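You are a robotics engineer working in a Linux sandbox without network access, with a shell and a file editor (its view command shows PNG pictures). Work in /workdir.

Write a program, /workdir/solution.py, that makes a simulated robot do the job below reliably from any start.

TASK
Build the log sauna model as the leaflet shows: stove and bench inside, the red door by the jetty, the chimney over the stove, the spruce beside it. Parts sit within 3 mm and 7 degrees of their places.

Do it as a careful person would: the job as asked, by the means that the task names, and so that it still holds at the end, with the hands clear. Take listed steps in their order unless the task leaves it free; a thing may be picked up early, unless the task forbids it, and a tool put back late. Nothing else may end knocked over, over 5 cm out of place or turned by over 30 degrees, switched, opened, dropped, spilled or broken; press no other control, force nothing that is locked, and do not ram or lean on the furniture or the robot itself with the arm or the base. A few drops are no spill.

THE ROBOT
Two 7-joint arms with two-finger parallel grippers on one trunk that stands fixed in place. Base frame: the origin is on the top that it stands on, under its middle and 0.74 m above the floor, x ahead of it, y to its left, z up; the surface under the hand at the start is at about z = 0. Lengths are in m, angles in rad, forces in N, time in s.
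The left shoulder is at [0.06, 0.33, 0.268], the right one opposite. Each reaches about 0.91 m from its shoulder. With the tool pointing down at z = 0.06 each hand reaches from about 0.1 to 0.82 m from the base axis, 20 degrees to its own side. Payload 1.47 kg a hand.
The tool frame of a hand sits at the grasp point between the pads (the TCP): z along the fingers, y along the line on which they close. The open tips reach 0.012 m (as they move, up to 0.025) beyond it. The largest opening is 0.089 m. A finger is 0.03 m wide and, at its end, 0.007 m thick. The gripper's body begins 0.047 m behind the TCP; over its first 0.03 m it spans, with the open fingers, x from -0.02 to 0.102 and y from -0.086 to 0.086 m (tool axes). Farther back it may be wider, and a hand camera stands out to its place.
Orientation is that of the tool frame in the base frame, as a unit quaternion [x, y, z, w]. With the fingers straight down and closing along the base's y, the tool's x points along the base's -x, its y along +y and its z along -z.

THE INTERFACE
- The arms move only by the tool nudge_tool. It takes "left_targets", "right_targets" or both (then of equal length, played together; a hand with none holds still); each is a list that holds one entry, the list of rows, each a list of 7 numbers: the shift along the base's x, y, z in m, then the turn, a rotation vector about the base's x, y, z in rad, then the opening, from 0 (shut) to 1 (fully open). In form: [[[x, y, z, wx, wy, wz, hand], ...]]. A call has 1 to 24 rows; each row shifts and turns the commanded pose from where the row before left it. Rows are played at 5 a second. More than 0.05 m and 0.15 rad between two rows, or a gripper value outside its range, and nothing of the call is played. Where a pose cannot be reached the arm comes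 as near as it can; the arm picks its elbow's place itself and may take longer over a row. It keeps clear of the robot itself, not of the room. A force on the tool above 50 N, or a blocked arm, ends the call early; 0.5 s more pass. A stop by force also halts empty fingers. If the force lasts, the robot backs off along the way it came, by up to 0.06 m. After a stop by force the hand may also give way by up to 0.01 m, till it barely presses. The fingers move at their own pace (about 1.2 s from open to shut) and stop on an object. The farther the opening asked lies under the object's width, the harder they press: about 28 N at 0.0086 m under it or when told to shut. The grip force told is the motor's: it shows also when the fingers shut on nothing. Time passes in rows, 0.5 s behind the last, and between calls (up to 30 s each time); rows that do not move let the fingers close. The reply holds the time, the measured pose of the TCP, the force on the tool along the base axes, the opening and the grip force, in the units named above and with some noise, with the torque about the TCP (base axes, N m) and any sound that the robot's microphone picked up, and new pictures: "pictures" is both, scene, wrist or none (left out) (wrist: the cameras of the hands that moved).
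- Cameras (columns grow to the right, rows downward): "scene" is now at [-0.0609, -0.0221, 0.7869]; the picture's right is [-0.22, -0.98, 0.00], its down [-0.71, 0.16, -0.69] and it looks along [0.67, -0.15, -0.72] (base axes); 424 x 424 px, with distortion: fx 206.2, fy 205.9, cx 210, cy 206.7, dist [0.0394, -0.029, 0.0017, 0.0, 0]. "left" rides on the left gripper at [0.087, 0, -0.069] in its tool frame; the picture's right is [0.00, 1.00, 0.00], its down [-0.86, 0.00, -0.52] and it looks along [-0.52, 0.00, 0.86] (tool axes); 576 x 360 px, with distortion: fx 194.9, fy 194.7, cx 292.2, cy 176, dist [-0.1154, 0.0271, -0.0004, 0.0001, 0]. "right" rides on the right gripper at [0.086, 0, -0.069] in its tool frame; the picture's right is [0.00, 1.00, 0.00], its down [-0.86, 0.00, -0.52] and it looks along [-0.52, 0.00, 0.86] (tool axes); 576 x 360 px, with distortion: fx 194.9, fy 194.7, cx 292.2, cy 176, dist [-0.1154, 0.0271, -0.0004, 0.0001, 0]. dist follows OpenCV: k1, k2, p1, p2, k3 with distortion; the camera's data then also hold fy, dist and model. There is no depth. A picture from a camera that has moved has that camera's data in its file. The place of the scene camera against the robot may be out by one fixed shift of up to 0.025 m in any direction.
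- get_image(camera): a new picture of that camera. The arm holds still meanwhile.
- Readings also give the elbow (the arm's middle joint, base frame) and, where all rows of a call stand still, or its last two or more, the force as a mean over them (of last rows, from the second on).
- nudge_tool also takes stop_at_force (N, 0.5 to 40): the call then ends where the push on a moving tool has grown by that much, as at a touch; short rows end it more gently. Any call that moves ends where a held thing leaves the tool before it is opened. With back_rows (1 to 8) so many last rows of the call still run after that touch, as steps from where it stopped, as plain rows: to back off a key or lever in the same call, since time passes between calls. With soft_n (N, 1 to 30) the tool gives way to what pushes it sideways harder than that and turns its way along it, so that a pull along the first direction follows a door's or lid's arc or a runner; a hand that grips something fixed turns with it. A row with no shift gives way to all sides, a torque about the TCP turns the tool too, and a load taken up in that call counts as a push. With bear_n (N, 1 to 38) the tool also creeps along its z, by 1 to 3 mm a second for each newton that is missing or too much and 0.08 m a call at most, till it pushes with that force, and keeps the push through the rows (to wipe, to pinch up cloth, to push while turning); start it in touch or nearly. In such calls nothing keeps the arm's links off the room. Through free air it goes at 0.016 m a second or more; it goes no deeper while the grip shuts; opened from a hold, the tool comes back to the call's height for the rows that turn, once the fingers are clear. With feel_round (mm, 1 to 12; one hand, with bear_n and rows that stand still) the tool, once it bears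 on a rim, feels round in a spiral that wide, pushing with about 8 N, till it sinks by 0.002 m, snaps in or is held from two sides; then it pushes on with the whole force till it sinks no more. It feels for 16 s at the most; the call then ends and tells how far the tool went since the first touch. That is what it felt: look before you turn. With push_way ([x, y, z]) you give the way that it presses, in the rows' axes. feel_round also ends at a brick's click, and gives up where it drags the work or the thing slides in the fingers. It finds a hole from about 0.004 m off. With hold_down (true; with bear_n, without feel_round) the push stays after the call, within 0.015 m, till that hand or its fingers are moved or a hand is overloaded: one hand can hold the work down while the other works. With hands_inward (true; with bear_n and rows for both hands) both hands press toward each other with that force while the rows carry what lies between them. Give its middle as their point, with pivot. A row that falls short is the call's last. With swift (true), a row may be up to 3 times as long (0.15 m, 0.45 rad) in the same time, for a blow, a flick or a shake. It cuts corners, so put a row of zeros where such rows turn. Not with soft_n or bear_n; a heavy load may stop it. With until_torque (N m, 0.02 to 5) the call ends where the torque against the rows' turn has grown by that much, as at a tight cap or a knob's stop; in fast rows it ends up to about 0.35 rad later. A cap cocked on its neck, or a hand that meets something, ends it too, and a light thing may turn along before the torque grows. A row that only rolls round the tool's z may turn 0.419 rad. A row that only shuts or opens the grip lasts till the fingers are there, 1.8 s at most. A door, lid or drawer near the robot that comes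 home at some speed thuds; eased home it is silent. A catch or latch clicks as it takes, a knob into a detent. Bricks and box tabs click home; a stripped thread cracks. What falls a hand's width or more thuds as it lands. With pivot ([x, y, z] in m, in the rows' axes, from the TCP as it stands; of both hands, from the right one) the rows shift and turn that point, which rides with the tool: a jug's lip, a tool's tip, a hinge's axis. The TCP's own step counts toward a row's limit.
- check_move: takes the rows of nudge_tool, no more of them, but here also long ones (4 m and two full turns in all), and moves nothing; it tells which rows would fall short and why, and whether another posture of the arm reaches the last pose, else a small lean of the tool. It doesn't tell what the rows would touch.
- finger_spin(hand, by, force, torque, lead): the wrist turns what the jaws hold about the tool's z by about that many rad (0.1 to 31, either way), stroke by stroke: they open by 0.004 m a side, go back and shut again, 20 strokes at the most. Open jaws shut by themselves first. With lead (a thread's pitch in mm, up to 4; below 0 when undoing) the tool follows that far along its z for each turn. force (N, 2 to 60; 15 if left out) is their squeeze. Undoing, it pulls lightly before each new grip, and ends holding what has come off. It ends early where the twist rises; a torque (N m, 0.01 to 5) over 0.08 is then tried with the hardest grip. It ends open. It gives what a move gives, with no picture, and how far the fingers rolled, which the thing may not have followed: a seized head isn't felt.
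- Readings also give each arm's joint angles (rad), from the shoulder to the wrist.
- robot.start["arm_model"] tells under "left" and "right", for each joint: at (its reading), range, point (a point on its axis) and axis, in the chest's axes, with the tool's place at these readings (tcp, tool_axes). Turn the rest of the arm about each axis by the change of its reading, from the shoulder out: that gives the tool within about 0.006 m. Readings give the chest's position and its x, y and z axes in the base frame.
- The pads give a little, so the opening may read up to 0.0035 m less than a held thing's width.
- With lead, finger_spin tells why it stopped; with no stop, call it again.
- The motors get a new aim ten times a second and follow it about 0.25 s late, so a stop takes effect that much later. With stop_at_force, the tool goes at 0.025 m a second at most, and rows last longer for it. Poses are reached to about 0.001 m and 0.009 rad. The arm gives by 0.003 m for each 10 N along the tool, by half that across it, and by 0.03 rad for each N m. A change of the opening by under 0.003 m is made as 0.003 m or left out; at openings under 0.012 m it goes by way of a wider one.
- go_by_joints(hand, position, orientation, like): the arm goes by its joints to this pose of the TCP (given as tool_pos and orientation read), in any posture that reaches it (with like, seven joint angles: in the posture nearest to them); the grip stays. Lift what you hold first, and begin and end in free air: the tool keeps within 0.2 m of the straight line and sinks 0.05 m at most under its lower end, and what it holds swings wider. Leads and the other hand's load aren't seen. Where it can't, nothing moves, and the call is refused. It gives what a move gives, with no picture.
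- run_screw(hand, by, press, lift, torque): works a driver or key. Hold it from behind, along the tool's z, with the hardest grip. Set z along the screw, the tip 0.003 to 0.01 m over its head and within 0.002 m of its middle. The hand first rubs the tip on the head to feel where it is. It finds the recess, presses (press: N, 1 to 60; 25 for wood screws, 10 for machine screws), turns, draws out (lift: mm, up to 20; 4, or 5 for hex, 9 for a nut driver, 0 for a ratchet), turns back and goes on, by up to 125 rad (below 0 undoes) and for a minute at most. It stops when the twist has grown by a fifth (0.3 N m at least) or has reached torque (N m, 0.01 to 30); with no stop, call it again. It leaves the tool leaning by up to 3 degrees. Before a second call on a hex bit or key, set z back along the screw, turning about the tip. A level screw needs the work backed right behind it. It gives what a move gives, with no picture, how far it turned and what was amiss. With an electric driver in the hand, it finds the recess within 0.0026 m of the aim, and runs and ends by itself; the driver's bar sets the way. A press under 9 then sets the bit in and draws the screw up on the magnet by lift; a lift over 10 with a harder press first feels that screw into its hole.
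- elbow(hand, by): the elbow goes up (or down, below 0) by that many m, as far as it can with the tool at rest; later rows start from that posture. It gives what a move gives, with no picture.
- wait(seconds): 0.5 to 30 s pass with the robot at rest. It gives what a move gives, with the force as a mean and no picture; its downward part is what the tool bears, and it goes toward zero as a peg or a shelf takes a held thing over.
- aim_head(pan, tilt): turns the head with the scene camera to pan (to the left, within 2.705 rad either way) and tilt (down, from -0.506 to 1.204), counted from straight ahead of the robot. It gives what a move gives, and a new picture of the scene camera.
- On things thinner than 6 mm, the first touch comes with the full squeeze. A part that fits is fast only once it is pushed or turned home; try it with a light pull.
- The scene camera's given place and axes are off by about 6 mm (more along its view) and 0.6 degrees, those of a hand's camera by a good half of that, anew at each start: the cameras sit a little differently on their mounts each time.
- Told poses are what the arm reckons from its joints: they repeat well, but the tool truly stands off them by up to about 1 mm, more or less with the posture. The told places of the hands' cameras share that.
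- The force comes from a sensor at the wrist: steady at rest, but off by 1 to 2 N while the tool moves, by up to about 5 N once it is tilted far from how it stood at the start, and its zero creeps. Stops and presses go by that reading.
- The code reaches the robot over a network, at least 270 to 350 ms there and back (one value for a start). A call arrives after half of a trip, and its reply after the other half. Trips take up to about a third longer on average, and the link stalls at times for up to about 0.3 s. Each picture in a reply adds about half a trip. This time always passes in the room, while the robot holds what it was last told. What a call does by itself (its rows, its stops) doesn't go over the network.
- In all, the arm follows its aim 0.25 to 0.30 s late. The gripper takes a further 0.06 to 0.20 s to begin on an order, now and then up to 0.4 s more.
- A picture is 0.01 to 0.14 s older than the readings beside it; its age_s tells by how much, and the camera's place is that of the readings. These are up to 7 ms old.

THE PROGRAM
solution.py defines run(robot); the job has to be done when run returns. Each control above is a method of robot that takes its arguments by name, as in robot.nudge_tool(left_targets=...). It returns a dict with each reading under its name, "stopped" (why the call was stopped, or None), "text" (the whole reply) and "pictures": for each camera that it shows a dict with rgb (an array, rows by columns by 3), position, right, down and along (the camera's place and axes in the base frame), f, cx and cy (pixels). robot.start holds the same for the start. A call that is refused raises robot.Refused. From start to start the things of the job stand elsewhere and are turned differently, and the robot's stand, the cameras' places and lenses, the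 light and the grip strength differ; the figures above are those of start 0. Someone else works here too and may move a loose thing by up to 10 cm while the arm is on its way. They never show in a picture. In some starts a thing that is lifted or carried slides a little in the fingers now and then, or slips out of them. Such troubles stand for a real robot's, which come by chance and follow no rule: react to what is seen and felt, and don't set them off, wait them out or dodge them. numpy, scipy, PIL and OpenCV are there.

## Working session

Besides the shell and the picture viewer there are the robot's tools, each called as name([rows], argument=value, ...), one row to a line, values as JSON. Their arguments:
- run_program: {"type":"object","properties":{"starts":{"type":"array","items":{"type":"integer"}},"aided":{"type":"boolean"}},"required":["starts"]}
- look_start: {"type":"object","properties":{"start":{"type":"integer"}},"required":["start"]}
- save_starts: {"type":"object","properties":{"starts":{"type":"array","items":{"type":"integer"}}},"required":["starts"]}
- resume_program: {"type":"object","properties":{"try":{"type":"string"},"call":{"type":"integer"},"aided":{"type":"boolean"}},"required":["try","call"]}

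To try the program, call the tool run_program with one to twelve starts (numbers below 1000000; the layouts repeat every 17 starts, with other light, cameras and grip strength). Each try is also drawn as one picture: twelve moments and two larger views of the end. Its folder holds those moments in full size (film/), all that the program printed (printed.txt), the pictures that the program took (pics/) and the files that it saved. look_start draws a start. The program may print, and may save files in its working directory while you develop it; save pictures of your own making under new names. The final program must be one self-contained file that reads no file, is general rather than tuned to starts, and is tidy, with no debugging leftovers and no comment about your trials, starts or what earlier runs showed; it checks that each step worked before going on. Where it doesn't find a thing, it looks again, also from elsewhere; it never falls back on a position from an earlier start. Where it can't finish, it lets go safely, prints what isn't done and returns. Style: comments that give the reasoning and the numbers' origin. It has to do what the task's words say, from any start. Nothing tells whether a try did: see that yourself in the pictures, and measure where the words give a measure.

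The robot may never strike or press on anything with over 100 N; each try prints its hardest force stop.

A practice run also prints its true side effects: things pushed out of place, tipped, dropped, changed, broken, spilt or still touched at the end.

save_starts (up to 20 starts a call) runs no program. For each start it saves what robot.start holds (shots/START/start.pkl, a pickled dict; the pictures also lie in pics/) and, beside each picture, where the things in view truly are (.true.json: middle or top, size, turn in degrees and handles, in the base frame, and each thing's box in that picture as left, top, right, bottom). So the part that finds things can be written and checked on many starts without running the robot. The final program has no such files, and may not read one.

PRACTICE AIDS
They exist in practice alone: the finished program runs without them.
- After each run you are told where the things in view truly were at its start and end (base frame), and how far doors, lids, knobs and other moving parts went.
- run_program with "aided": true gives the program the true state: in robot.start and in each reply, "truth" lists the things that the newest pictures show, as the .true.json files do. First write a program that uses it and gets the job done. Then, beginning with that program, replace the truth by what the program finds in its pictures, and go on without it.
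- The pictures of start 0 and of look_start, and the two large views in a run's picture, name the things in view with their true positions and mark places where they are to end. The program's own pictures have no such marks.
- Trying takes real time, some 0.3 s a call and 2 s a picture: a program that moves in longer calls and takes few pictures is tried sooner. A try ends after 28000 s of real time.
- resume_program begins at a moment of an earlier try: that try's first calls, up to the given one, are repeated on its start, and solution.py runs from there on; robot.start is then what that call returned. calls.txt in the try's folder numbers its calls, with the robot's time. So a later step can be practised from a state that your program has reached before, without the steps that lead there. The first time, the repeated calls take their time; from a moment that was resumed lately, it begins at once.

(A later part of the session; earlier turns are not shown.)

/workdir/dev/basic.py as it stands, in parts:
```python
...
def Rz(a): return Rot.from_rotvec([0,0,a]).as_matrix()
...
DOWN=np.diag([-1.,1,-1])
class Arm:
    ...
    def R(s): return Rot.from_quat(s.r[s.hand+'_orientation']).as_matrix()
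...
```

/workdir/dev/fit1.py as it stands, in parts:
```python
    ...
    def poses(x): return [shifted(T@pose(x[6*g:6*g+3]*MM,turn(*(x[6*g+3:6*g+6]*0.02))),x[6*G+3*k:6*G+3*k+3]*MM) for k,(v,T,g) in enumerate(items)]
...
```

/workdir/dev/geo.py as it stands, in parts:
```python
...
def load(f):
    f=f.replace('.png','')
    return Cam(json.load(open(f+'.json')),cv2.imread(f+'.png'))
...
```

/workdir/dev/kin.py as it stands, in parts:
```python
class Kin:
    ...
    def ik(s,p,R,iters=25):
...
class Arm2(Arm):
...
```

View /workdir/v/a.png

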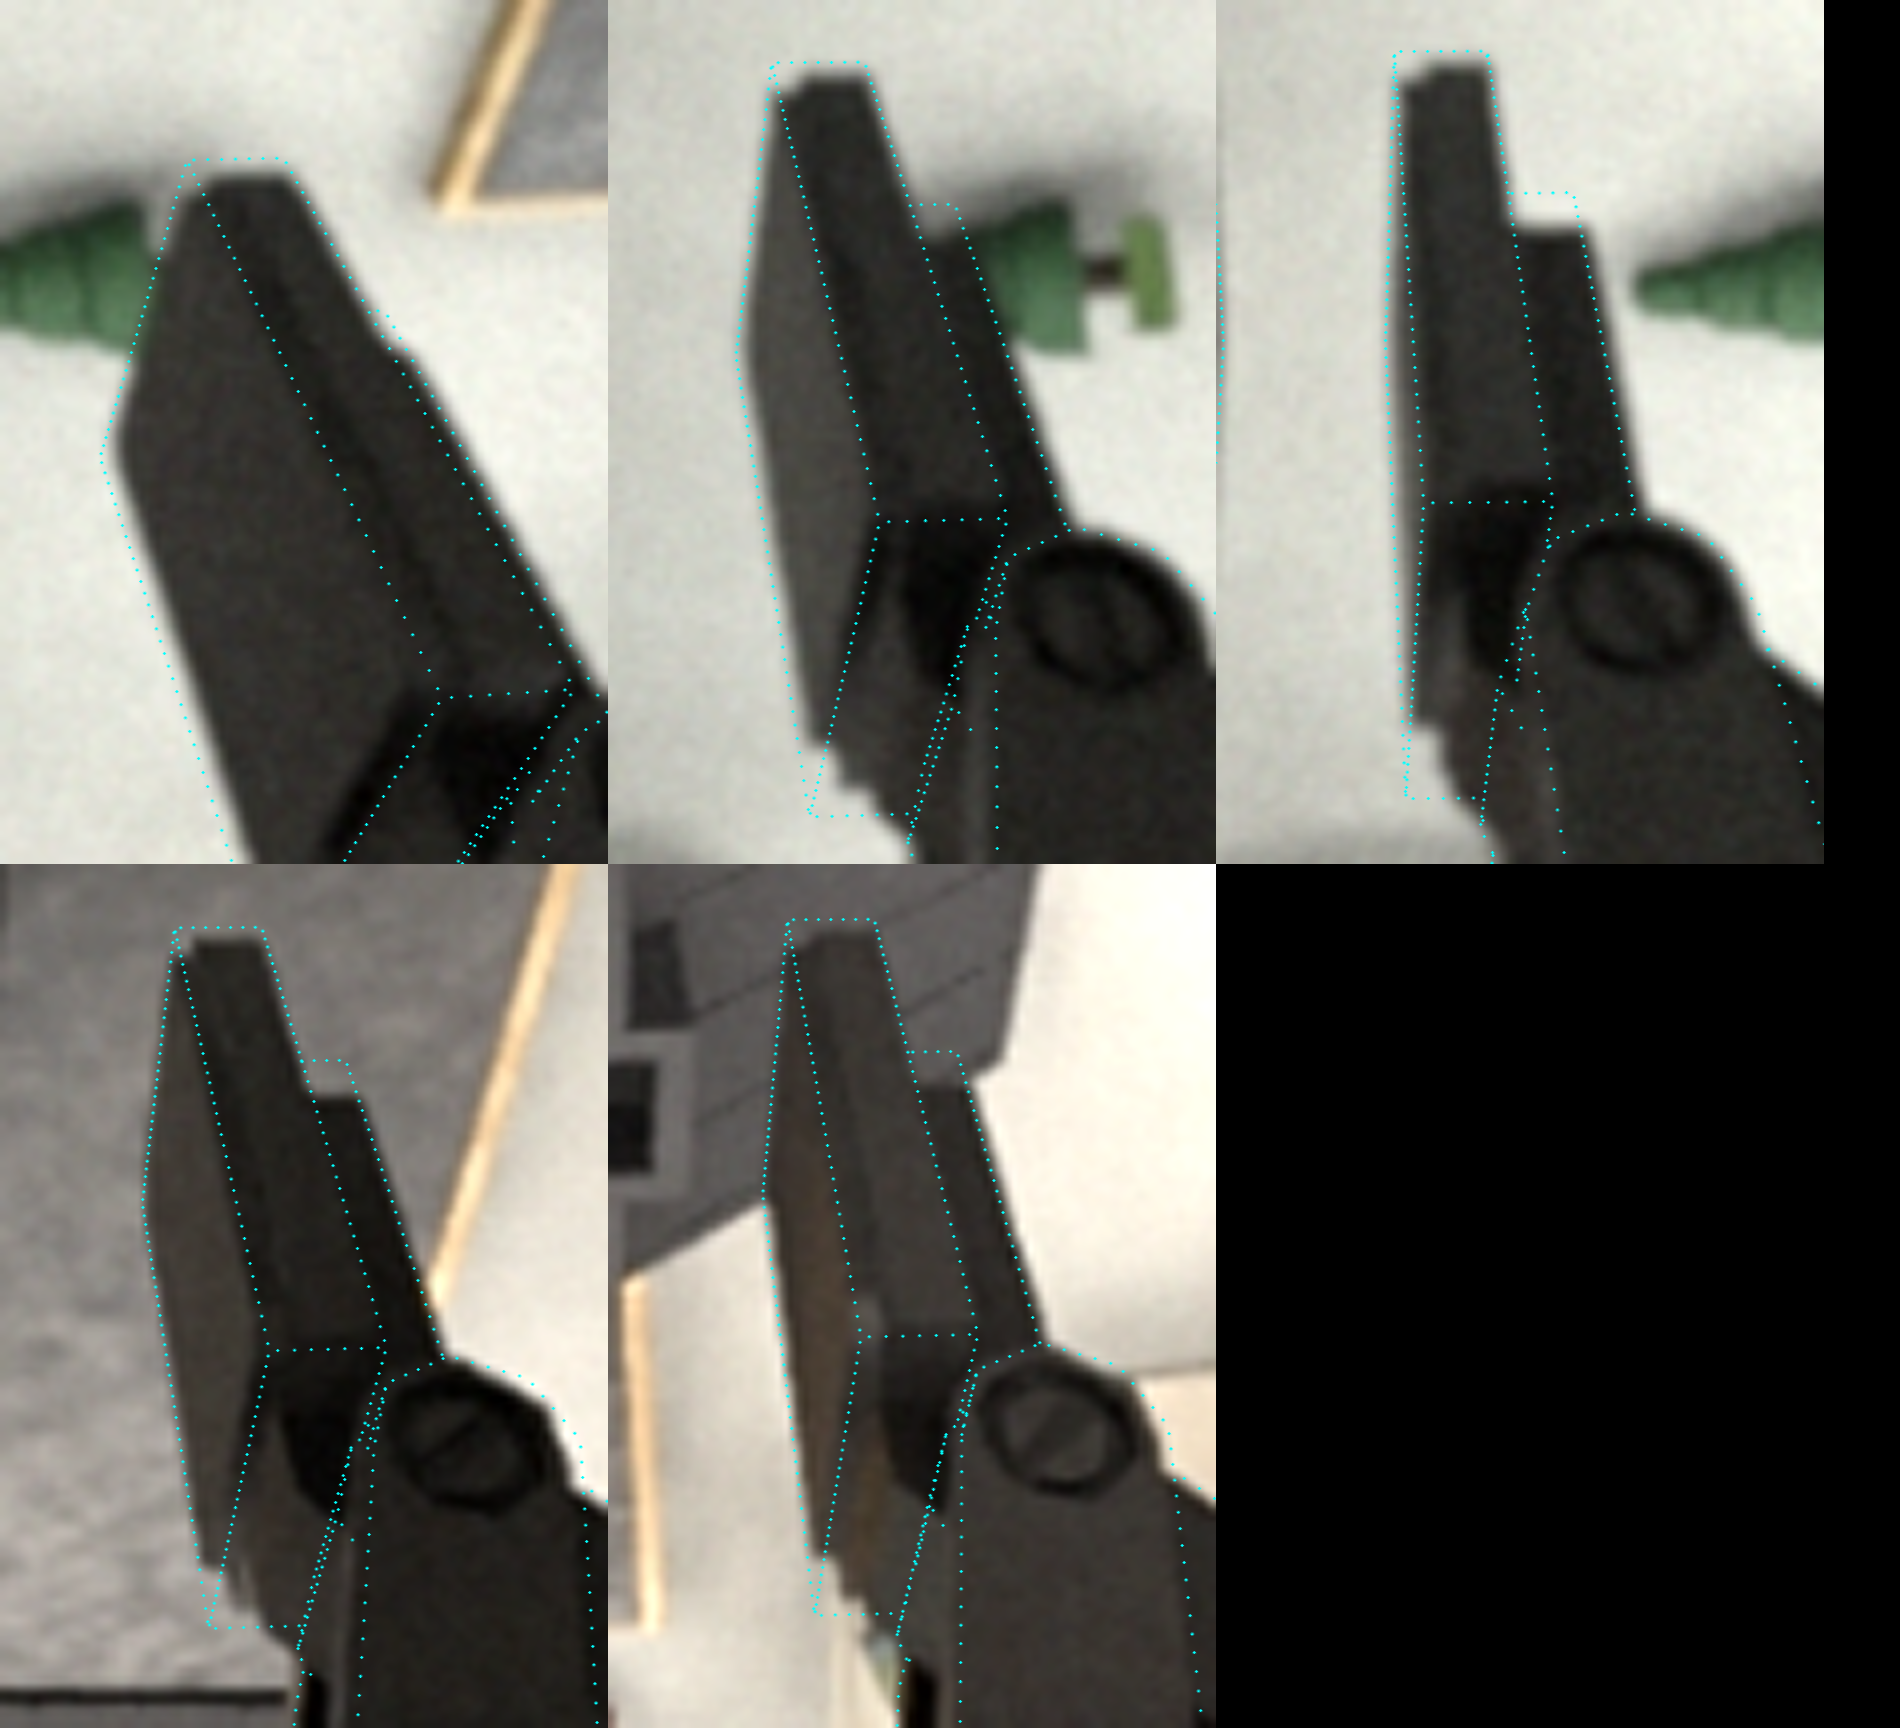

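```bash
cd /workdir; cp solution.py dev/explore2.py; cat dev/basic.py dev/kin.py > solution.py; cat >> solution.py <<'E'
def run(robot):
    A=Arm2(robot,'right'); g=[0.2]
    def show(tag,r,ref):
        A.r=r; print('%-14s'%tag,'t',r['clock'],np.round((A.p-ref)*1000,1),np.round(Rot.from_matrix(A.R@Q.T).as_rotvec()*1000),r['right_force'],r['right_opening'],r['stopped'])
    def nudge(rows,**kw): return robot.nudge_tool(right_targets=[[[*map(float,x),0,0,0,g[0]] for x in rows]],**kw)
    P=np.array([0.57,-0.55,0.12]); Q=Rz(3.0)@DOWN
    q=A.k.ik(P,Q)[0][0]
    show('joints',robot.go_by_joints(hand='right',position=list(map(float,P)),orientation=list(map(float,Rot.from_matrix(Q).as_quat())),like=list(map(float,q))),P)
    for i in range(3): show('wait',robot.wait(seconds=0.5),P)
    show('zero',nudge([[0,0,0]]),P)
    for k in range(2):
        P=P+[0,0,-0.04]; show('down',nudge([[0,0,-0.04]]),P)
        show('zero',nudge([[0,0,0]]),P); show('wait',robot.wait(seconds=1),P)
    for d in ([3e-4,0,0],[3e-4,0,0],[-6e-4,0,0],[0,3e-4,0],[0,3e-4,0],[0,-6e-4,0],[0,0,3e-4],[0,0,-3e-4],[2e-3,-2e-3,0],[-2e-3,2e-3,0]):
        P=P+d; show('small',nudge([d]),P)
    for k in range(3):
        P=P+[0.03,0.02,0.03]; show('up',nudge([[0.03,0.02,0.03]]),P)
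        P=P-[0.03,0.02,0.03]; show('back',nudge([[-0.03,-0.02,-0.03]]),P)
    show('wait',robot.wait(seconds=1),P)
    for step,f in ((0.001,3),(0.002,3),(0.005,3),(0.001,1.5),(0.0005,2)):
        n=min(24,int(0.012/step)+1)
        r=nudge([[0,0,-step]]*n,stop_at_force=f); show('touch %g %g'%(step,f),r,P); print('   ',[l for l in r['text'].split('\n') if not l.startswith(('left','right_','chest','head','clock'))])
        show('wait',robot.wait(seconds=1),P)
        show('zero',nudge([[0,0,0]]),P)
        show('up6',nudge([[0,0,0.006]]),P); show('wait',robot.wait(seconds=0.5),P)
    show('press',nudge([[0,0,-0.001]]*8),P); show('wait',robot.wait(seconds=1),P); show('zero',nudge([[0,0,0]]),P); show('up6',nudge([[0,0,0.006]]),P)
    show('bear',nudge([[0,0,0]]*10,bear_n=3),P); show('wait',robot.wait(seconds=1),P); show('up6',nudge([[0,0,0.006]]),P)
    r=nudge([[0,0,0.03]]*3,pictures='wrist'); show('pic',r,P); print(r['pictures']['right']['position'],r['pictures']['right']['age_s'])
    r=robot.get_image(camera='right'); print(r['pictures']['right']['position'],r.keys())
E
python3 - <<'E'
import pickle,numpy as np
for k in range(17):
    s=pickle.load(open(f'/workdir/shots/{k}/start.pkl','rb')); print(k,s['left_tool_pos'],s['right_tool_pos'],s['left_joint angles'][2],s['right_joint angles'][2],s['chest position'])
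s=pickle.load(open(f'/workdir/shots/0/start.pkl','rb')); print(s['arm_model']['right'])
E
```

```text
0 [0.4218, 0.1918, 0.3022] [0.4096, -0.2147, 0.272] -0.269 -0.845 [-0.0, -0.0, 0.2683]
1 [0.4607, -0.0447, 0.2243] [0.2225, -0.8201, 0.224] 0.154 -0.433 [-0.0, -0.0001, 0.2679]
2 [0.4622, -0.0149, 0.3301] [0.2228, -0.8195, 0.2165] 0.161 -0.108 [0.0, -0.0001, 0.268]
3 [0.3577, 0.1592, 0.3291] [0.3403, -0.1951, 0.3406] -0.424 -0.435 [0.0, 0.0001, 0.2679]
4 [0.3908, -0.0311, 0.2936] [0.6652, -0.3302, 0.2161] 0.093 1.182 [-0.0001, -0.0001, 0.2679]
5 [0.4479, 0.2632, 0.3045] [0.4434, -0.1318, 0.2707] -0.86 -0.428 [0.0, 0.0001, 0.2678]
6 [0.4622, -0.0214, 0.3239] [0.2216, -0.6965, 0.2165] 0.206 -0.695 [0.0001, -0.0002, 0.2679]
7 [0.4258, 0.4789, 0.2465] [0.4588, 0.0591, 0.2751] 0.073 0.073 [-0.0002, -0.0, 0.268]
8 [0.5023, -0.0347, 0.249] [0.5501, -0.3308, 0.2487] 0.244 -1.508 [0.0001, 0.0001, 0.268]
9 [0.3741, 0.1184, 0.3201] [0.434, -0.3308, 0.3196] -0.339 -0.949 [0.0001, -0.0001, 0.268]
10 [0.461, -0.0347, 0.2563] [0.5498, -0.33, 0.2562] 0.25 -1.497 [-0.0, -0.0, 0.268]
11 [0.3489, 0.1776, 0.3363] [0.4092, -0.2161, 0.3033] -0.323 -0.812 [-0.0001, 0.0001, 0.2679]
12 [0.3872, -0.0571, 0.3402] [0.6652, -0.3303, 0.2159] 0.12 0.846 [0.0001, -0.0, 0.268]
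13 [0.3599, 0.1542, 0.3228] [0.4182, -0.1996, 0.2837] -0.422 -0.85 [0.0, 0.0001, 0.2679]
14 [0.4602, -0.0494, 0.2477] [0.0701, -0.846, 0.216] 0.087 -1.016 [0.0001, 0.0001, 0.268]
15 [0.4901, -0.0104, 0.2823] [0.4341, -0.3299, 0.2824] 0.318 -0.885 [0.0001, 0.0001, 0.268]
16 [0.3864, -0.0583, 0.2973] [0.5497, -0.3303, 0.2164] 0.134 -1.543 [-0.0001, -0.0, 0.2681]
{'at': [1.36869, -0.60807, -0.84509, 2.25601, -0.45396, 1.34303, -2.4096], 'range': [[-3.05433, 3.05433], [-2.02458, 2.05949], [-3.05433, 3.05433], [-0.05236, 3.15905], [-3.05433, 3.05433], [-1.65806, 3.10669], [-3.05433, 3.05433]], 'point': [[0.06, -0.33, 0.0], [0.06, -0.33, 0.0], [0.0264, -0.494, 0.2405], [0.0706, -0.4739, 0.2604], [0.3532, -0.2656, 0.2509], [0.3532, -0.2656, 0.2509], [0.4097, -0.2148, 0.1539]], 'axis': [[0.0, 0.0, 1.0], [-0.9797, 0.2007, 0.0], [-0.1146, -0.5597, 0.8207], [-0.527, 0.7346, 0.4274], [0.7246, 0.6511, -0.2259], [-0.6684, 0.7438, 0.0001], [-0.0002, 0.0001, -1.0]], 'slides': [False, False, False, False, False, False, False], 'tcp': [0.4097, -0.2148, 0.0041], 'tool_axes': [[-1.0, -0.0001, 0.0002], [-0.0001, 1.0, 0.0001], [-0.0002, 0.0001, -1.0]]}
```

run_program(starts=[0], aided=true)

```text
start 0: the program ran to its end; ended at 97 s after 62 calls; force stops 0; side effects: none; picture: runs/007_start0/film.png
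truly, at the start (base frame, m): sauna plinth middle [0.486, -0.16, 0.015], turned 87.0 degrees; model stove middle [0.671, -0.539, 0.027], turned -178.0 degrees; model sauna bench middle [0.621, -0.489, 0.025], turned 103.0 degrees; door log middle [0.67, 0.085, 0.019], turned 90.0 degrees; long log middle [0.626, 0.085, 0.019], turned 90.0 degrees; short log middle [0.648, -0.331, 0.019], turned -83.0 degrees; short log middle [0.601, -0.376, 0.019], turned 91.0 degrees; door log middle [0.582, 0.085, 0.019], turned 90.0 degrees; long log middle [0.538, 0.085, 0.019], turned 90.0 degrees; short log middle [0.555, -0.377, 0.019], turned 91.0 degrees; short log middle [0.509, -0.378, 0.019], turned 91.0 degrees; door log middle [0.494, 0.085, 0.019], turned 90.0 degrees; long log middle [0.45, 0.085, 0.019], turned 90.0 degrees; model gable middle [0.463, -0.379, 0.03], turned 91.0 degrees; model gable middle [0.417, -0.38, 0.03], turned 91.0 degrees; model roof middle [0.39, -0.57, 0.035], turned 88.0 degrees
truly, at the end (base frame, m): sauna plinth middle [0.486, -0.16, 0.015], turned 87.0 degrees; model stove middle [0.671, -0.539, 0.027], turned -178.0 degrees; model sauna bench middle [0.621, -0.489, 0.025], turned 103.0 degrees; door log middle [0.67, 0.085, 0.019], turned 90.0 degrees; long log middle [0.626, 0.085, 0.019], turned 90.0 degrees; short log middle [0.648, -0.331, 0.019], turned -83.0 degrees; short log middle [0.601, -0.376, 0.019], turned 91.0 degrees; door log middle [0.582, 0.085, 0.019], turned 90.0 degrees; long log middle [0.538, 0.085, 0.019], turned 90.0 degrees; short log middle [0.555, -0.377, 0.019], turned 91.0 degrees; short log middle [0.509, -0.378, 0.019], turned 91.0 degrees; door log middle [0.494, 0.085, 0.019], turned 90.0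 degrees; long log middle [0.45, 0.085, 0.019], turned 90.0 degrees; model gable middle [0.463, -0.379, 0.03], turned 91.0 degrees; model gable middle [0.417, -0.38, 0.03], turned 91.0 degrees; model roof middle [0.39, -0.57, 0.035], turned 88.0 degrees
0 [-0.2  0.4 -0.1] [-0. -2. -3.] [-0.1, -0.3, 0.0] 0.018 None
wait           t 64.4 [-0.2  0.4 -0.2] [-0. -2. -3.] [-0.1, -0.2, 0.0] 0.018 None
touch 0.001 1.5 t 67.1 [ 0.1  0.4 -5.9] [ 0.  0. -3.] [0.0, 0.3, 0.5] 0.018 stopped in row 9 (right hand): the force on the tool changed by as much as was asked; the commanded pose now lies on the row's line, as far along as the tool got
    ["right joints allow a turn about the tool's z of: [3.84, -3.316]", "stopped in row 9 (right hand): the force on the tool changed by as much as was asked; the commanded pose now lies on the row's line, as far along as the tool got"]
wait           t 68.9 [ 0.2  0.4 -5.9] [-0. -2. -3.] [0.0, 0.1, 0.3] 0.018 None
zero           t 70.0 [ 0.2  0.4 -5.8] [-0. -2. -3.] [0.0, 0.2, 0.1] 0.018 None
up6            t 71.2 [-0.2  0.5  0.2] [-0. -2. -3.] [0.1, -0.1, -0.1] 0.018 None
wait           t 72.5 [-0.1  0.4  0.3] [-0. -2. -3.] [0.3, 0.0, 0.1] 0.018 None
touch 0.0005 2 t 76.3 [ 0.4  0.2 -5.7] [-0. -2. -3.] [0.1, 0.1, 0.6] 0.018 stopped in row 15 (right hand): the force on the tool changed by as much as was asked; the commanded pose now lies on the row's line, as far along as the tool got
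    ["right joints allow a turn about the tool's z of: [3.84, -3.316]", "stopped in row 15 (right hand): the force on the tool changed by as much as was asked; the commanded pose now lies on the row's line, as far along as the tool got"]
wait           t 78.3 [ 0.4  0.2 -5.7] [-0. -2. -3.] [0.2, 0.0, 0.4] 0.018 None
zero           t 79.3 [ 0.4  0.2 -5.6] [-0. -2. -3.] [0.2, -0.1, 0.4] 0.018 None
up6            t 80.4 [0.  0.3 0. ] [-0. -2. -3.] [0.1, 0.0, -0.1] 0.018 None
wait           t 81.8 [0.  0.3 0.2] [-0. -2. -3.] [0.0, 0.0, 0.0] 0.018 None
press          t 84.3 [ 0.6  0.3 -5.8] [ 0.  0. -3.] [-1.5, 0.5, 3.7] 0.018 None
wait           t 86.2 [ 0.6  0.3 -5.8] [ 0.  0. -3.] [-1.5, 0.5, 3.8] 0.018 None
zero           t 87.3 [ 0.6  0.3 -5.8] [ 0.  0. -3.] [-1.4, 0.5, 3.9] 0.018 None
up6            t 88.3 [ 0.2  0.4 -1.8] [-0. -2. -3.] [0.1, -0.2, -0.1] 0.018 None
bear           t 91.2 [ 0.2  0.2 -5.8] [ 0.  0. -3.] [-1.4, 0.7, 3.6] 0.018 None
wait           t 93.1 [ 0.2  0.2 -5.8] [ 0.  0. -3.] [-1.3, 0.6, 3.7] 0.018 None
up6            t 94.2 [ 0.2  0.4 -1.9] [-0. -2. -3.] [0.3, -0.2, 0.3] 0.018 None
pic            t 95.8 [ 0.  -0.4 89.4] [-2. -2. -3.] [0.1, 0.2, 0.1] 0.018 None
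[ 0.6549 -0.5643  0.1983] 0.053
[ 0.655  -0.5642  0.1978] dict_keys(['stopped', 'text', 'taken', 'truth', 'pictures'])
```

```bash
cd /workdir; cut -c1-150 runs/007_start0/printed.txt | head -50
```

```text
joints         t 3.3 [ 0.6  0.  -0.1] [-2.  2.  2.] [-0.2, 0.0, 0.1] 0.0887 None
wait           t 4.7 [0.4 0.1 0.2] [-2.  2.  4.] [-0.1, 0.0, 0.1] 0.0887 None
wait           t 6.0 [0.4 0.1 0.2] [-2.  2.  4.] [-0.1, -0.1, 0.0] 0.0887 None
wait           t 7.4 [0.4 0.1 0.2] [-2.  2.  4.] [0.0, 0.1, 0.0] 0.0887 None
zero           t 9.5 [0.4 0.1 0.1] [-2.  2.  4.] [0.0, -0.1, 0.1] 0.018 None
down           t 10.7 [-0.2 -0.3 -0.1] [-2.  4.  4.] [-0.1, -0.2, -0.3] 0.018 None
zero           t 11.8 [ 0.  -0.4  0.2] [-2.  2.  4.] [0.1, -0.2, -0.1] 0.018 None
wait           t 13.8 [ 0.  -0.4  0.2] [-2.  2.  4.] [0.0, 0.0, -0.1] 0.018 None
down           t 15.0 [-0.6 -0.4  0.1] [-2.  2.  4.] [0.0, -0.1, 0.0] 0.018 None
zero           t 16.1 [-0.6 -0.4  0.4] [-2.  2.  4.] [-0.1, -0.1, 0.1] 0.018 None
wait           t 17.9 [-0.6 -0.4  0.3] [-2.  2.  4.] [0.0, -0.1, -0.1] 0.018 None
small          t 19.1 [ 0.  -0.4  0.2] [-2.  2.  4.] [0.1, 0.0, 0.2] 0.018 None
small          t 20.2 [-0.2 -0.5  0.2] [-2.  2.  4.] [0.2, 0.0, 0.3] 0.018 None
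small          t 21.2 [ 0.4 -0.5  0.2] [-2.  2.  4.] [0.1, -0.1, 0.3] 0.018 None
small          t 22.3 [ 0.4 -0.8  0.2] [-2.  2.  4.] [0.1, -0.1, 0.1] 0.018 None
small          t 23.5 [-0.3  0.6  0.3] [-2.  2.  4.] [0.0, 0.3, -0.1] 0.018 None
small          t 24.6 [ 0.2 -0.4  0. ] [-2.  2.  4.] [0.0, 0.1, 0.0] 0.018 None
small          t 25.7 [ 0.3 -0.4 -0.3] [-2.  2.  4.] [0.0, 0.0, 0.2] 0.018 None
small          t 26.8 [ 0.3 -0.4  0. ] [-2.  2.  4.] [0.2, 0.1, 0.0] 0.018 None
small          t 28.0 [0.3 0.4 0.4] [-2.  2.  4.] [0.2, -0.2, 0.1] 0.018 None
small          t 29.1 [-0.1  0.   0. ] [-2.  2.  4.] [0.1, -0.5, -0.1] 0.018 None
up             t 31.0 [-0.5 -0.7 -0.7] [-2.  2.  4.] [0.1, 0.1, -0.2] 0.018 None
back           t 32.1 [-0.7 -1.  -0.6] [-4.  0.  4.] [-0.1, 0.0, 0.2] 0.018 None
up             t 33.3 [-2.1 -0.9 -2. ] [-2.  2. -3.] [-0.6, -0.3, -0.3] 0.018 None
back           t 35.1 [ 0.7  0.5 -0.5] [-0. -2. -3.] [0.1, -0.2, 0.0] 0.018 None
up             t 37.0 [ 0.5 -1.7  0. ] [-0. -2. -3.] [0.1, 0.0, 0.0] 0.018 None
back           t 38.9 [0.1 0.3 0. ] [-0. -2. -3.] [-0.1, -0.2, -0.1] 0.018 None
wait           t 40.7 [0.3 0.4 0.1] [-0. -2. -3.] [-0.2, -0.2, 0.0] 0.018 None
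touch 0.001 3  t 43.5 [ 0.6  0.2 -5.8] [ 0.  0. -3.] [-0.1, 0.1, 0.4] 0.018 stopped in row 9 (right hand): the force on the tool changed by as much as
    ["right joints allow a turn about the tool's z of: [3.84, -3.316]", "stopped in row 9 (right hand): the force on the tool changed by as much as wa
wait           t 45.3 [ 0.6  0.2 -5.8] [-0. -2. -3.] [0.0, 0.1, 0.4] 0.018 None
zero           t 46.6 [ 0.6  0.2 -5.8] [-0. -2. -3.] [-0.1, 0.0, 0.4] 0.018 None
up6            t 47.8 [0.6 0.1 0. ] [-0. -2. -3.] [-0.1, -0.2, 0.0] 0.018 None
wait           t 49.2 [0.7 0.  0.1] [-0. -2. -3.] [0.0, -0.1, 0.0] 0.018 None
touch 0.002 3  t 51.1 [ 0.8  0.2 -5.7] [ 0.  0. -3.] [-0.2, 0.0, 0.6] 0.018 stopped in row 5 (right hand): the force on the tool changed by as much as
    ["right joints allow a turn about the tool's z of: [3.84, -3.316]", "stopped in row 5 (right hand): the force on the tool changed by as much as wa
wait           t 53.0 [ 0.9  0.1 -5.7] [-0. -2. -3.] [0.0, 0.1, 0.3] 0.018 None
zero           t 54.9 [-0.2  0.4 -5.8] [-0. -2. -3.] [0.2, -0.1, 0.2] 0.018 None
up6            t 56.0 [-0.2  0.4 -0.5] [-0. -2. -3.] [0.1, -0.1, 0.2] 0.018 None
wait           t 57.4 [-0.1  0.4 -0.2] [-0. -2. -3.] [0.1, -0.1, 0.3] 0.018 None
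touch 0.005 3  t 58.9 [ 0.2  0.1 -5.8] [ 0.  0. -3.] [0.2, -0.2, 0.4] 0.018 stopped in row 3 (right hand): the force on the tool changed by as much as
    ["right joints allow a turn about the tool's z of: [3.84, -3.316]", "stopped in row 3 (right hand): the force on the tool changed by as much as wa
wait           t 60.8 [ 0.   0.2 -5.8] [-0. -2. -3.] [-0.1, -0.2, 0.1] 0.018 None
zero           t 61.9 [ 0.   0.2 -5.8] [-0. -2. -3.] [0.0, -0.3, 0.3] 0.018 None
up6            t 63.0 [-0.2  0.4 -0.1] [-0. -2. -3.] [-0.1, -0.3, 0.0] 0.018 None
wait           t 64.4 [-0.2  0.4 -0.2] [-0. -2. -3.] [-0.1, -0.2, 0.0] 0.018 None
touch 0.001 1.5 t 67.1 [ 0.1  0.4 -5.9] [ 0.  0. -3.] [0.0, 0.3, 0.5] 0.018 stopped in row 9 (right hand): the force on the tool changed by as much as
    ["right joints allow a turn about the tool's z of: [3.84, -3.316]", "stopped in row 9 (right hand): the force on the tool changed by as much as wa
wait           t 68.9 [ 0.2  0.4 -5.9] [-0. -2. -3.] [0.0, 0.1, 0.3] 0.018 None
zero           t 70.0 [ 0.2  0.4 -5.8] [-0. -2. -3.] [0.0, 0.2, 0.1] 0.018 None
```

```bash
cd /workdir
cat > src/10_geometry.py <<'E'
import functools
import itertools
from types import SimpleNamespace

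import cv2
import numpy as np
from scipy.spatial import ConvexHull
from scipy.spatial.transform import Rotation

MM = 1e-3
DEG = np.pi / 180
UP = np.array([0.0, 0.0, 1.0])


class Trouble(Exception):
    """A step did not work; the caller may look again and retry."""


# ---------------------------------------------------------------------------
# Poses (4 x 4 matrices) and convex bodies
# ---------------------------------------------------------------------------

def pose(position=(0, 0, 0), rotation=np.eye(3)):
    """A pose, or a stack of poses from stacks of positions and rotations."""
    position, rotation = np.asarray(position, float), np.asarray(rotation, float)
    T = np.zeros(np.broadcast_shapes(position.shape[:-1], rotation.shape[:-2]) + (4, 4))
    T[..., :3, :3], T[..., :3, 3], T[..., 3, 3] = rotation, position, 1
    return T


def turn(x=0.0, y=0.0, z=0.0):
    """Rotation matrix of a rotation vector (or a stack of them)."""
    return Rotation.from_rotvec(np.stack(np.broadcast_arrays(x, y, z), -1).astype(float)).as_matrix()


def inverse(T):
    return np.linalg.inv(T)


def apply(T, points):
    """Points moved by a pose; a stack of poses gives a stack of point sets."""
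    origin = T[:3, 3] if T.ndim == 2 else T[..., None, :3, 3]
    return np.asarray(points) @ np.swapaxes(T[..., :3, :3], -1, -2) + origin


def shifted(T, shift):
    return pose(T[..., :3, 3] + shift, T[..., :3, :3])


def twisted(T, twist):
    """T shifted by twist[:3] and turned by twist[3:] about its own origin (base axes)."""
    twist = np.asarray(twist)
    return pose(T[..., :3, 3] + twist[..., :3], turn(*twist[..., 3:].T) @ T[..., :3, :3])


def twist_between(A, B):
    """The twist that takes pose A to pose B."""
    rotation = Rotation.from_matrix(B[..., :3, :3] @ np.swapaxes(A[..., :3, :3], -1, -2))
    return np.concatenate([B[..., :3, 3] - A[..., :3, 3], rotation.as_rotvec()], -1)


def gap(A, B):
    """Distance and angle between two poses."""
    twist = twist_between(A, B)
    return length(twist[..., :3]), length(twist[..., 3:])


def length(v):
    return np.linalg.norm(v, axis=-1)


def unit(v):
    return v / (length(v)[..., None] + 1e-12)


def turn_onto(a, b):
    """The smallest rotation that takes direction a to direction b."""
    return Rotation.align_vectors([b], [a])[0].as_matrix()


class Solid:
    """A convex body of one colour, from its corner points in mm."""

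    def __init__(self, points, colour):
        points = np.array(points, float) * MM
        hull = ConvexHull(points)
        self.colour = colour
        self.corners = points[hull.vertices]
        self.triangles = points[hull.simplices]
        _, first = np.unique(np.round(hull.equations, 5) + 0.0, axis=0, return_index=True)
        self.planes = hull.equations[first]

    def edges(self):
        """Both ends and both face normals of each edge."""
        on_plane = np.abs(self.corners @ self.planes[:, :3].T + self.planes[:, 3]) < 1e-6
        for a, b in itertools.combinations(range(len(self.corners)), 2):
            faces = np.flatnonzero(on_plane[a] & on_plane[b])
            if len(faces) == 2:
                yield self.corners[a], self.corners[b], *self.planes[faces, :3]


def box(x0, x1, y0, y1, z0, z1, colour):
    return Solid(list(itertools.product((x0, x1), (y0, y1), (z0, z1))), colour)


def prism(outline, start, end, colour, axis=0):
    """An outline drawn out along the given axis."""
    return Solid([np.insert(np.array(p, float), axis, s) for p in outline for s in (start, end)], colour)


def circle(radius, sides, x=0.0, y=0.0):
    angles = (np.arange(sides) + 0.5) * 2 * np.pi / sides
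    return [(x + radius * np.cos(a), y + radius * np.sin(a)) for a in angles]


def cone(r0, r1, z0, z1, colour, sides=16, x=0.0, y=0.0):
    return Solid([(*p, z) for r, z in ((r0, z0), (r1, z1)) for p in circle(r, sides, x, y)], colour)


class Shape:
    """A union of convex solids."""

    def __init__(self, solids, spacing=2 * MM):
        self.solids, self.spacing = solids, spacing
        self.corners = np.vstack([s.corners for s in solids])
        self.low, self.high = self.corners.min(0), self.corners.max(0)
        self.middle = (self.low + self.high) / 2
        self.radius = length(self.corners - self.middle).max()
        self.colours = np.array([s.colour for s in solids])
        most = max(len(s.planes) for s in solids)
        self.planes = np.array([np.resize(s.planes, (most, 4)) for s in solids])

    def depths(self, points):
        """Distance of points outside each solid (below 0: inside), as its planes tell it."""
        flat = self.planes.reshape(-1, 4)
        heights = np.asarray(points) @ flat[:, :3].T + flat[:, 3]
        return heights.reshape(*heights.shape[:-1], *self.planes.shape[:2]).max(-1)

    def crossings(self, points, rays):
        """Where the lines point + t * ray enter and leave each solid (enter > leave: a miss)."""
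        flat, size = self.planes.reshape(-1, 4), (-1, *self.planes.shape[:2])
        height = (points @ flat[:, :3].T + flat[:, 3]).reshape(size)
        rate = (rays @ flat[:, :3].T).reshape(size) + 1e-12
        t = -height / rate
        return np.where(rate < 0, t, -np.inf).max(2), np.where(rate > 0, t, np.inf).min(2)

    def hides(self, points, eye):
        """Which of the points (own frame) lie behind this shape for the eye."""
        rays = eye - points
        hidden = length(np.cross(self.middle - points, unit(rays))) < self.radius
        if hidden.any():
            enter, leave = self.crossings(points[hidden], rays[hidden])
            hidden[hidden] = (np.maximum(enter, 0) < np.minimum(leave, 1)).any(1)
        return hidden

    @functools.cache
    def skin(self, spacing):
        """Points all over the surface, the corners among them."""
        points = []
        for a, b, c in np.vstack([s.triangles for s in self.solids]):
            n = int(2 * max(length(b - a), length(c - a), length(c - b)) / spacing) + 1
            i, j = np.triu_indices(n + 1)
            points.append(a + np.outer(i, b - a) / n + np.outer(n - j, c - a) / n)
        points = np.vstack(points)
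        _, first = np.unique(np.round(points / spacing), axis=0, return_index=True)
        points = np.unique(np.round(np.vstack([self.corners, points[first]]), 6), axis=0)
        return points[self.depths(points).min(1) > -0.1 * MM]

    @functools.cached_property
    def edges(self):
        """Points along the edges that a camera can see, each with its direction and its two faces."""
        rows = []
        for solid in self.solids:
            for a, b, n1, n2 in solid.edges():
                count = round(length(b - a) / self.spacing)
                rows += [(a + (b - a) * (k + 0.5) / count, unit(b - a), n1, n2) for k in range(count)]
        point, along, n1, n2 = np.array(rows).transpose(1, 0, 2)
        # A small circle round the edge tells a true edge from a buried one
        # and from a flush joint between solids of one colour.
        angles = (np.arange(36) + 0.5) * np.pi / 18
        ring = np.cos(angles)[:, None] * n1[:, None] + np.sin(angles)[:, None] * np.cross(along, n1)[:, None]
        depth = np.stack([self.depths(point + 0.05 * MM * ring[:, k]) for k in range(36)], 1)
        filled = depth.min(2) < 0
        colour = np.unique(self.colours, return_inverse=True)[1][depth.argmin(2)]
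        rim = filled & ~(np.roll(filled, 1, 1) & np.roll(filled, -1, 1))
        two_colours = np.where(rim, colour, -1).max(1) > np.where(rim, colour, 99).min(1)
        bend = np.abs(filled.sum(1) - 18) * 10 * DEG
        keep = (filled.sum(1) < 36) & ((bend > 15 * DEG) | two_colours)
        return SimpleNamespace(
            point=point[keep], along=along[keep], n1=n1[keep], n2=n2[keep],
            outward=unit(-(ring * filled[..., None]).sum(1))[keep],
            convex=filled.sum(1)[keep] < 17,
            # The facets of a round body show only where they form its outline.
            sharp=((bend > 35 * DEG) | two_colours)[keep])


E
cat > src/20_parts.py <<'E'
# ---------------------------------------------------------------------------
# The kit. Sizes in mm, measured by fitting these solids to close pictures.
# ---------------------------------------------------------------------------

CABIN_X, CABIN_Y = -22, 18      # middle of the cabin on the plinth; the water lies toward -y
END_WALL, SIDE_WALL = 62, 42    # from that middle to the walls, and so to the logs' notches
NOTCH = 7.6                     # half a notch; a log is 14 wide
LOG_HEIGHT = 19.6
LAWN, SOCKET_FLOOR = 20, 12     # heights on the plinth
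STOVE_AT, BENCH_AT, SPRUCE_AT = (13, 18), (-55, 18), (92, 30)
COLLAR_X = 35                   # from the roof's middle to the chimney's collar
TRAY_HEIGHT = 9 * MM


def runs_between_notches(half_length, notch_at):
    return ((-half_length, -notch_at - NOTCH), (-notch_at + NOTCH, notch_at - NOTCH),
            (notch_at + NOTCH, half_length))


def log_shape(half_length, notch_at, door=False):
    top = LOG_HEIGHT / 2
    section = [(sy * y, sz * z) for sy in (1, -1) for sz in (1, -1) for y, z in ((7, top - 2), (5, top))]
    solids = [prism(section, a, b, "wood") for a, b in runs_between_notches(half_length, notch_at)]
    solids += [box(x - NOTCH, x + NOTCH, -7, 7, -4.4, 4.4, "wood") for x in (-notch_at, notch_at)]
    if door:
        solids += [box(-15, 15, 5.6 * s, 8 * s, -9.2, 9.2, "red") for s in (1, -1)]
    return Shape(solids)


def gable_shape():
    solids = [prism([(-60, 4.8), (60, 4.8), (60, 7), (0, 43), (-60, 7)], -7, 7, "wood", axis=1)]
    solids += [box(a, b, -7, 7, 0, 4.8, "wood") for a, b in runs_between_notches(60, SIDE_WALL)]
    return Shape(solids + [box(-7, 7, -7.15, 7.15, 14, 28, "glass")])


def roof_shape():
    def on_slope(x0, x1, y0, y1):
        return prism([(y, z) for y in (y0, y1) for z in (47.7 - 0.6 * abs(y), 59.6)], x0, x1, "slate")

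    a, b, c, d = COLLAR_X + np.array([-13.4, -9.3, 9.3, 13.4])
    solids = [prism([(0, 43), (72 * s, 0), (74.3 * s, 3.12), (0, 47.7)], -85, 85, "slate") for s in (1, -1)]
    solids += [on_slope(-85, a, -6, 6), on_slope(d, 85, -6, 6), on_slope(a, b, -9.3, 9.3),
               on_slope(c, d, -9.3, 9.3), on_slope(a, d, 9.3, 13.4), on_slope(a, d, -13.4, -9.3)]
    # The beam underneath drops between the gables and so sets the roof's place.
    return Shape(solids + [box(-54.4, 54.4, -4, 4, 29, 41, "wood")], 3 * MM)


def block_with_lead_in(x, y, height, colour):
    """A block whose foot is chamfered to find its socket."""
    levels = ((1, 0), (0, 1), (0, height))
    return Solid([(sx * (x - c), sy * (y - c), z) for sx in (1, -1) for sy in (1, -1) for c, z in levels], colour)


def stove_shape():
    stones = [cone(3.6, 3.0, 30.7, 35, "stone", 10, 4 * sx, 4 * sy) for sx in (1, -1) for sy in (1, -1)]
    return Shape([block_with_lead_in(11, 11, 30.7, "iron")] + stones, 1.5 * MM)


def bench_shape():
    return Shape([block_with_lead_in(13, 22, 19, "pale"), box(-13, 0.7, -22, 22, 19, 31.7, "pale")], 1.5 * MM)


def chimney_shape():
    return Shape([block_with_lead_in(9, 9, 37.8, "brick"), box(-10, 10, -10, 10, 37.8, 40.4, "stone"),
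                  box(-4.5, 4.5, -4.5, 4.5, 40.4, 40.6, "iron")], 1.5 * MM)


def spruce_shape():
    tiers = ((14.7, 13.5, 16, 28.6), (12.5, 10.7, 28.6, 40), (9.7, 7.8, 40, 53), (6.8, 4.5, 53, 66.7))
    return Shape([block_with_lead_in(10, 10, 8, "grass"), cone(4, 4, 8, 16, "bark", 12)]
                 + [cone(*tier, "fir") for tier in tiers], 1.5 * MM)


def plinth_shape():
    def layer(x0, x1, y0, y1, holes, colour):
        solids = []
        for a, b, c, d in holes:
            solids += [box(*xy, SOCKET_FLOOR, LAWN, colour) for xy in ((x0, a, y0, y1), (a, b, y0, c), (a, b, d, y1))]
            x0 = b
        return solids + [box(x0, x1, y0, y1, SOCKET_FLOOR, LAWN, colour)]

    def socket(at, x, y):
        return at[0] - x, at[0] + x, at[1] - y, at[1] + y

    floor = (CABIN_X - END_WALL, CABIN_X + END_WALL, CABIN_Y - 49, CABIN_Y + 49)
    solids = [box(-115, 115, -90, 90, 2, SOCKET_FLOOR, "red"), box(-115, 115, -90, -62, SOCKET_FLOOR, 20.2, "water"),
              box(-56, 12, -51.5, -34, LAWN, 22.7, "wood"), box(-33, -11, -88.3, -51.5, LAWN, 22.4, "wood")]
    solids += layer(-115, 115, -62, 90, [floor, socket(SPRUCE_AT, 10.4, 10.4)], "grass")
    solids += layer(*floor, [socket(BENCH_AT, 13.4, 22.4), socket(STOVE_AT, 11.4, 11.4)], "pale")
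    for x in floor[:2]:
        section = [(x + s * w, z) for s in (1, -1) for w, z in ((7, LAWN), (7, 27.8), (5, 29.9))]
        solids += [prism(section, CABIN_Y + a, CABIN_Y + b, "wood", axis=1)
                   for a, b in runs_between_notches(60, SIDE_WALL)]
        solids += [box(x - 7, x + 7, y - NOTCH, y + NOTCH, LAWN, 24, "wood")
                   for y in (CABIN_Y - SIDE_WALL, CABIN_Y + SIDE_WALL)]
    return Shape(solids, 3 * MM)


class Kind:
    """A sort of thing: its shape, the turns that leave it alike, the sides that it can lie on
    (as the way down in its own frame, upright first) and the lines along which jaws may close on it."""

    def __init__(self, name, shape, symmetries, downs, grip_axes=()):
        self.name, self.shape = name, shape
        self.symmetries = pose(rotation=[turn()] + list(symmetries))
        self.downs = unit(np.array(downs, float))
        self.grip_axes = unit(np.array(grip_axes, float).reshape(-1, 3))

    def resting(self, down, x, y, yaw, ground):
        """Pose(s) of the thing lying on that side with its middle over (x, y)."""
        lying = turn_onto(down, -UP)
        height = -((self.shape.corners - self.shape.middle) @ lying[2]).min()
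        middle = np.stack(np.broadcast_arrays(x, y, ground + height), -1)
        return pose(middle, turn(z=yaw) @ lying) @ pose(-self.shape.middle)


X, Y, Z = np.eye(3)
HALF_TURNS = [turn(*np.pi * axis) for axis in (X, Y, Z)]
QUARTER_TURNS = [turn(z=k * np.pi / 2) for k in (1, 2, 3)]
ROUND_ABOUT = [np.array([np.cos(a), np.sin(a), 0]) for a in np.arange(8) * np.pi / 8]

PLINTH = Kind("plinth", plinth_shape(), [], [-Z])
DOOR_LOG = Kind("door log", log_shape(80, END_WALL, door=True), HALF_TURNS, [-Z, Y], [Y, Z])
LONG_LOG = Kind("long log", log_shape(80, END_WALL), HALF_TURNS, [-Z, Y], [Y, Z])
SHORT_LOG = Kind("short log", log_shape(60, SIDE_WALL), HALF_TURNS, [-Z, Y], [Y, Z])
GABLE = Kind("gable", gable_shape(), HALF_TURNS[2:], [-Z, Y, (0.6, 0, 1)], [Y, Z])
ROOF = Kind("roof", roof_shape(), [], [-Z], [Y])
STOVE = Kind("stove", stove_shape(), QUARTER_TURNS, [-Z, X, Z], [X, Y, Z])
BENCH = Kind("bench", bench_shape(), [], [-Z, -X, X, Y, -Y, (1, 0, 1), Z], [X, Y, Z])
CHIMNEY = Kind("chimney", chimney_shape(), QUARTER_TURNS, [-Z, (1, 0, -0.027), Z], [X, Y, Z])
# A fallen spruce rests on its crown, tip down by 11 degrees, at any roll.
SPRUCE = Kind("spruce", spruce_shape(), QUARTER_TURNS, [-Z] + [a + 0.2 * Z for a in ROUND_ABOUT[:4]], ROUND_ABOUT)


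def building_steps():
    """The leaflet's steps in their order: (kind, its place on the plinth)."""
    def at(x, y, z, yaw=0.0):
        return pose(np.array([x, y, z]) * MM, turn(z=yaw))

    steps = [(BENCH, at(*BENCH_AT, SOCKET_FLOOR)), (STOVE, at(*STOVE_AT, SOCKET_FLOOR))]
    for course in range(3):
        # Side walls start on the lawn, end walls on the sills, half a log higher.
        z = LAWN + (course + 0.5) * LOG_HEIGHT
        steps += [(DOOR_LOG, at(CABIN_X, CABIN_Y - SIDE_WALL, z)), (LONG_LOG, at(CABIN_X, CABIN_Y + SIDE_WALL, z))]
        kind, z = (SHORT_LOG, z + 10) if course < 2 else (GABLE, z + 10 - LOG_HEIGHT / 2)
        steps += [(kind, at(CABIN_X + side * END_WALL, CABIN_Y, z, np.pi / 2)) for side in (-1, 1)]
    return steps + [(ROOF, at(CABIN_X, CABIN_Y, z)), (SPRUCE, at(*SPRUCE_AT, SOCKET_FLOOR)),
                    (CHIMNEY, at(CABIN_X + COLLAR_X, CABIN_Y, z + 47.7))]


# ---------------------------------------------------------------------------
# The hand, in its tool frame
# ---------------------------------------------------------------------------

FULL_OPENING = 0.0887
CAMERA_MOUNT = pose([0.0867, 0, -0.069], turn(-0.4254, -0.4256, 1.5282))    # as the robot tells it


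def fingertip(opening):
    """How far the tips reach past the TCP. Each finger swings on 55 mm links, which gives
    the stated 12 mm when open and 25 mm when nearly shut."""
    return np.sqrt(0.055 ** 2 - (opening / 2 - 0.009) ** 2) - 0.030


@functools.cache
def _hand_shape(opening_mm):
    def link(a, b, radius, half_width):
        return prism(circle(radius, 8, *a) + circle(radius, 8, *b), -half_width, half_width, "finger")

    y, tip = opening_mm / 2, fingertip(opening_mm * MM) / MM
    root, joint = np.array([35, -91]), np.array([y + 26, tip - 61])
    way = (joint - root) / 55
    knuckle = root + 38 * way + 19 * np.array([way[1], -way[0]])
    solids = []
    for s in (1, -1):
        side = np.array([s, 1])
        inner = (joint + (-15, 15)) * side
        solids += [box(-16, 16, s * y, s * (y + 7), tip - 40, tip, "finger"),
                   box(-9, 9, s * (y + 7), s * (y + 13), tip - 45, tip - 8, "finger"),
                   link(inner, joint * side, 7.5, 8), link(joint * side, knuckle * side, 7.5, 7),
                   link(knuckle * side, root * side, 7.5, 7), link(inner, (20 * s, -76), 6.5, 15)]
    solids += [prism([(-22, -53), (22, -53), (36, -150), (-36, -150)], -48, 48, "body", axis=1),
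               box(-54, -25, -18, 18, -122, -78, "body"), cone(42, 42, -200, -150, "body", 8),
               prism([(80, -58), (105, -72), (92, -96), (30, -135), (25, -120), (68, -75)], -16, 16, "camera", axis=1)]
    return Shape(solids)


def hand_shape(opening):
    return _hand_shape(round(opening / MM))


def hand_points(opening):
    return hand_shape(opening).skin(12 * MM)


E
cat > mk.sh <<'E'
#!/bin/bash
# mk.sh [extra files]: concatenate the sources (and dev tails) into solution.py
cd /workdir; cat src/*.py "$@" > solution.py; python3 -m py_compile solution.py && wc -l solution.py
E
chmod +x mk.sh; cat > dev/load.py <<'E'
import glob,pickle,time,sys,os
for _f in sorted(glob.glob('/workdir/src/*.py')): exec(compile(open(_f).read(),_f,'exec'))
np.set_printoptions(precision=3,suppress=True,linewidth=170)
def tile(ims,out,W=1900):
    rows=[];cur=[];x=0
    for im in ims:
        im=im[:,:W]
        if x+im.shape[1]>W: rows.append(cur);cur=[];x=0
        cur.append(im);x+=im.shape[1]
    rows.append(cur); o=[]; W=max(sum(i.shape[1] for i in r) for r in rows)
    for r in rows:
        h=max(i.shape[0] for i in r); a=np.zeros((h,W,3),'u1'); x=0
        for i in r: a[:i.shape[0],x:x+i.shape[1]]=i; x+=i.shape[1]
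        o.append(a)
    cv2.imwrite(out,np.vstack(o))
E
python3 - <<'E'
import time; t=time.time()
exec(open('/workdir/dev/load.py').read()); print(time.time()-t)
for k in (PLINTH,DOOR_LOG,SHORT_LOG,GABLE,ROOF,STOVE,BENCH,CHIMNEY,SPRUCE):
    t=time.time(); e=k.shape.edges; print(k.name,len(e.point),e.sharp.sum(),e.convex.sum(),len(k.shape.skin(0.008)),round(time.time()-t,2))
t=time.time(); print(len(hand_points(0.03)),time.time()-t, fingertip(0.0887),fingertip(0.014))
for k,T in building_steps(): print(k.name,T[:3,3]*1000)
E
```

```text
0.9251663684844971
plinth 2413 2413 1215 1952 0.75
door log 888 888 772 225 0.04
short log 620 620 564 195 0.02
gable 435 435 407 209 0.02
roof 1064 1064 768 980 0.06
stove 456 456 416 129 0.02
bench 414 414 385 137 0.01
chimney 404 404 332 73 0.01
spruce 1156 552 1004 244 0.05
734 0.03147411346435547 0.012135228728464266 0.024963624334645183
bench [-55.  18.  12.]
stove [13. 18. 12.]
door log [-22.  -24.   29.8]
long log [-22.   60.   29.8]
short log [-84.   18.   39.8]
short log [40.  18.  39.8]
door log [-22.  -24.   49.4]
long log [-22.   60.   49.4]
short log [-84.   18.   59.4]
short log [40.  18.  59.4]
door log [-22. -24.  69.]
long log [-22.  60.  69.]
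gable [-84.   18.   69.2]
gable [40.  18.  69.2]
roof [-22.   18.   69.2]
spruce [92. 30. 12.]
chimney [ 13.   18.  116.9]
```

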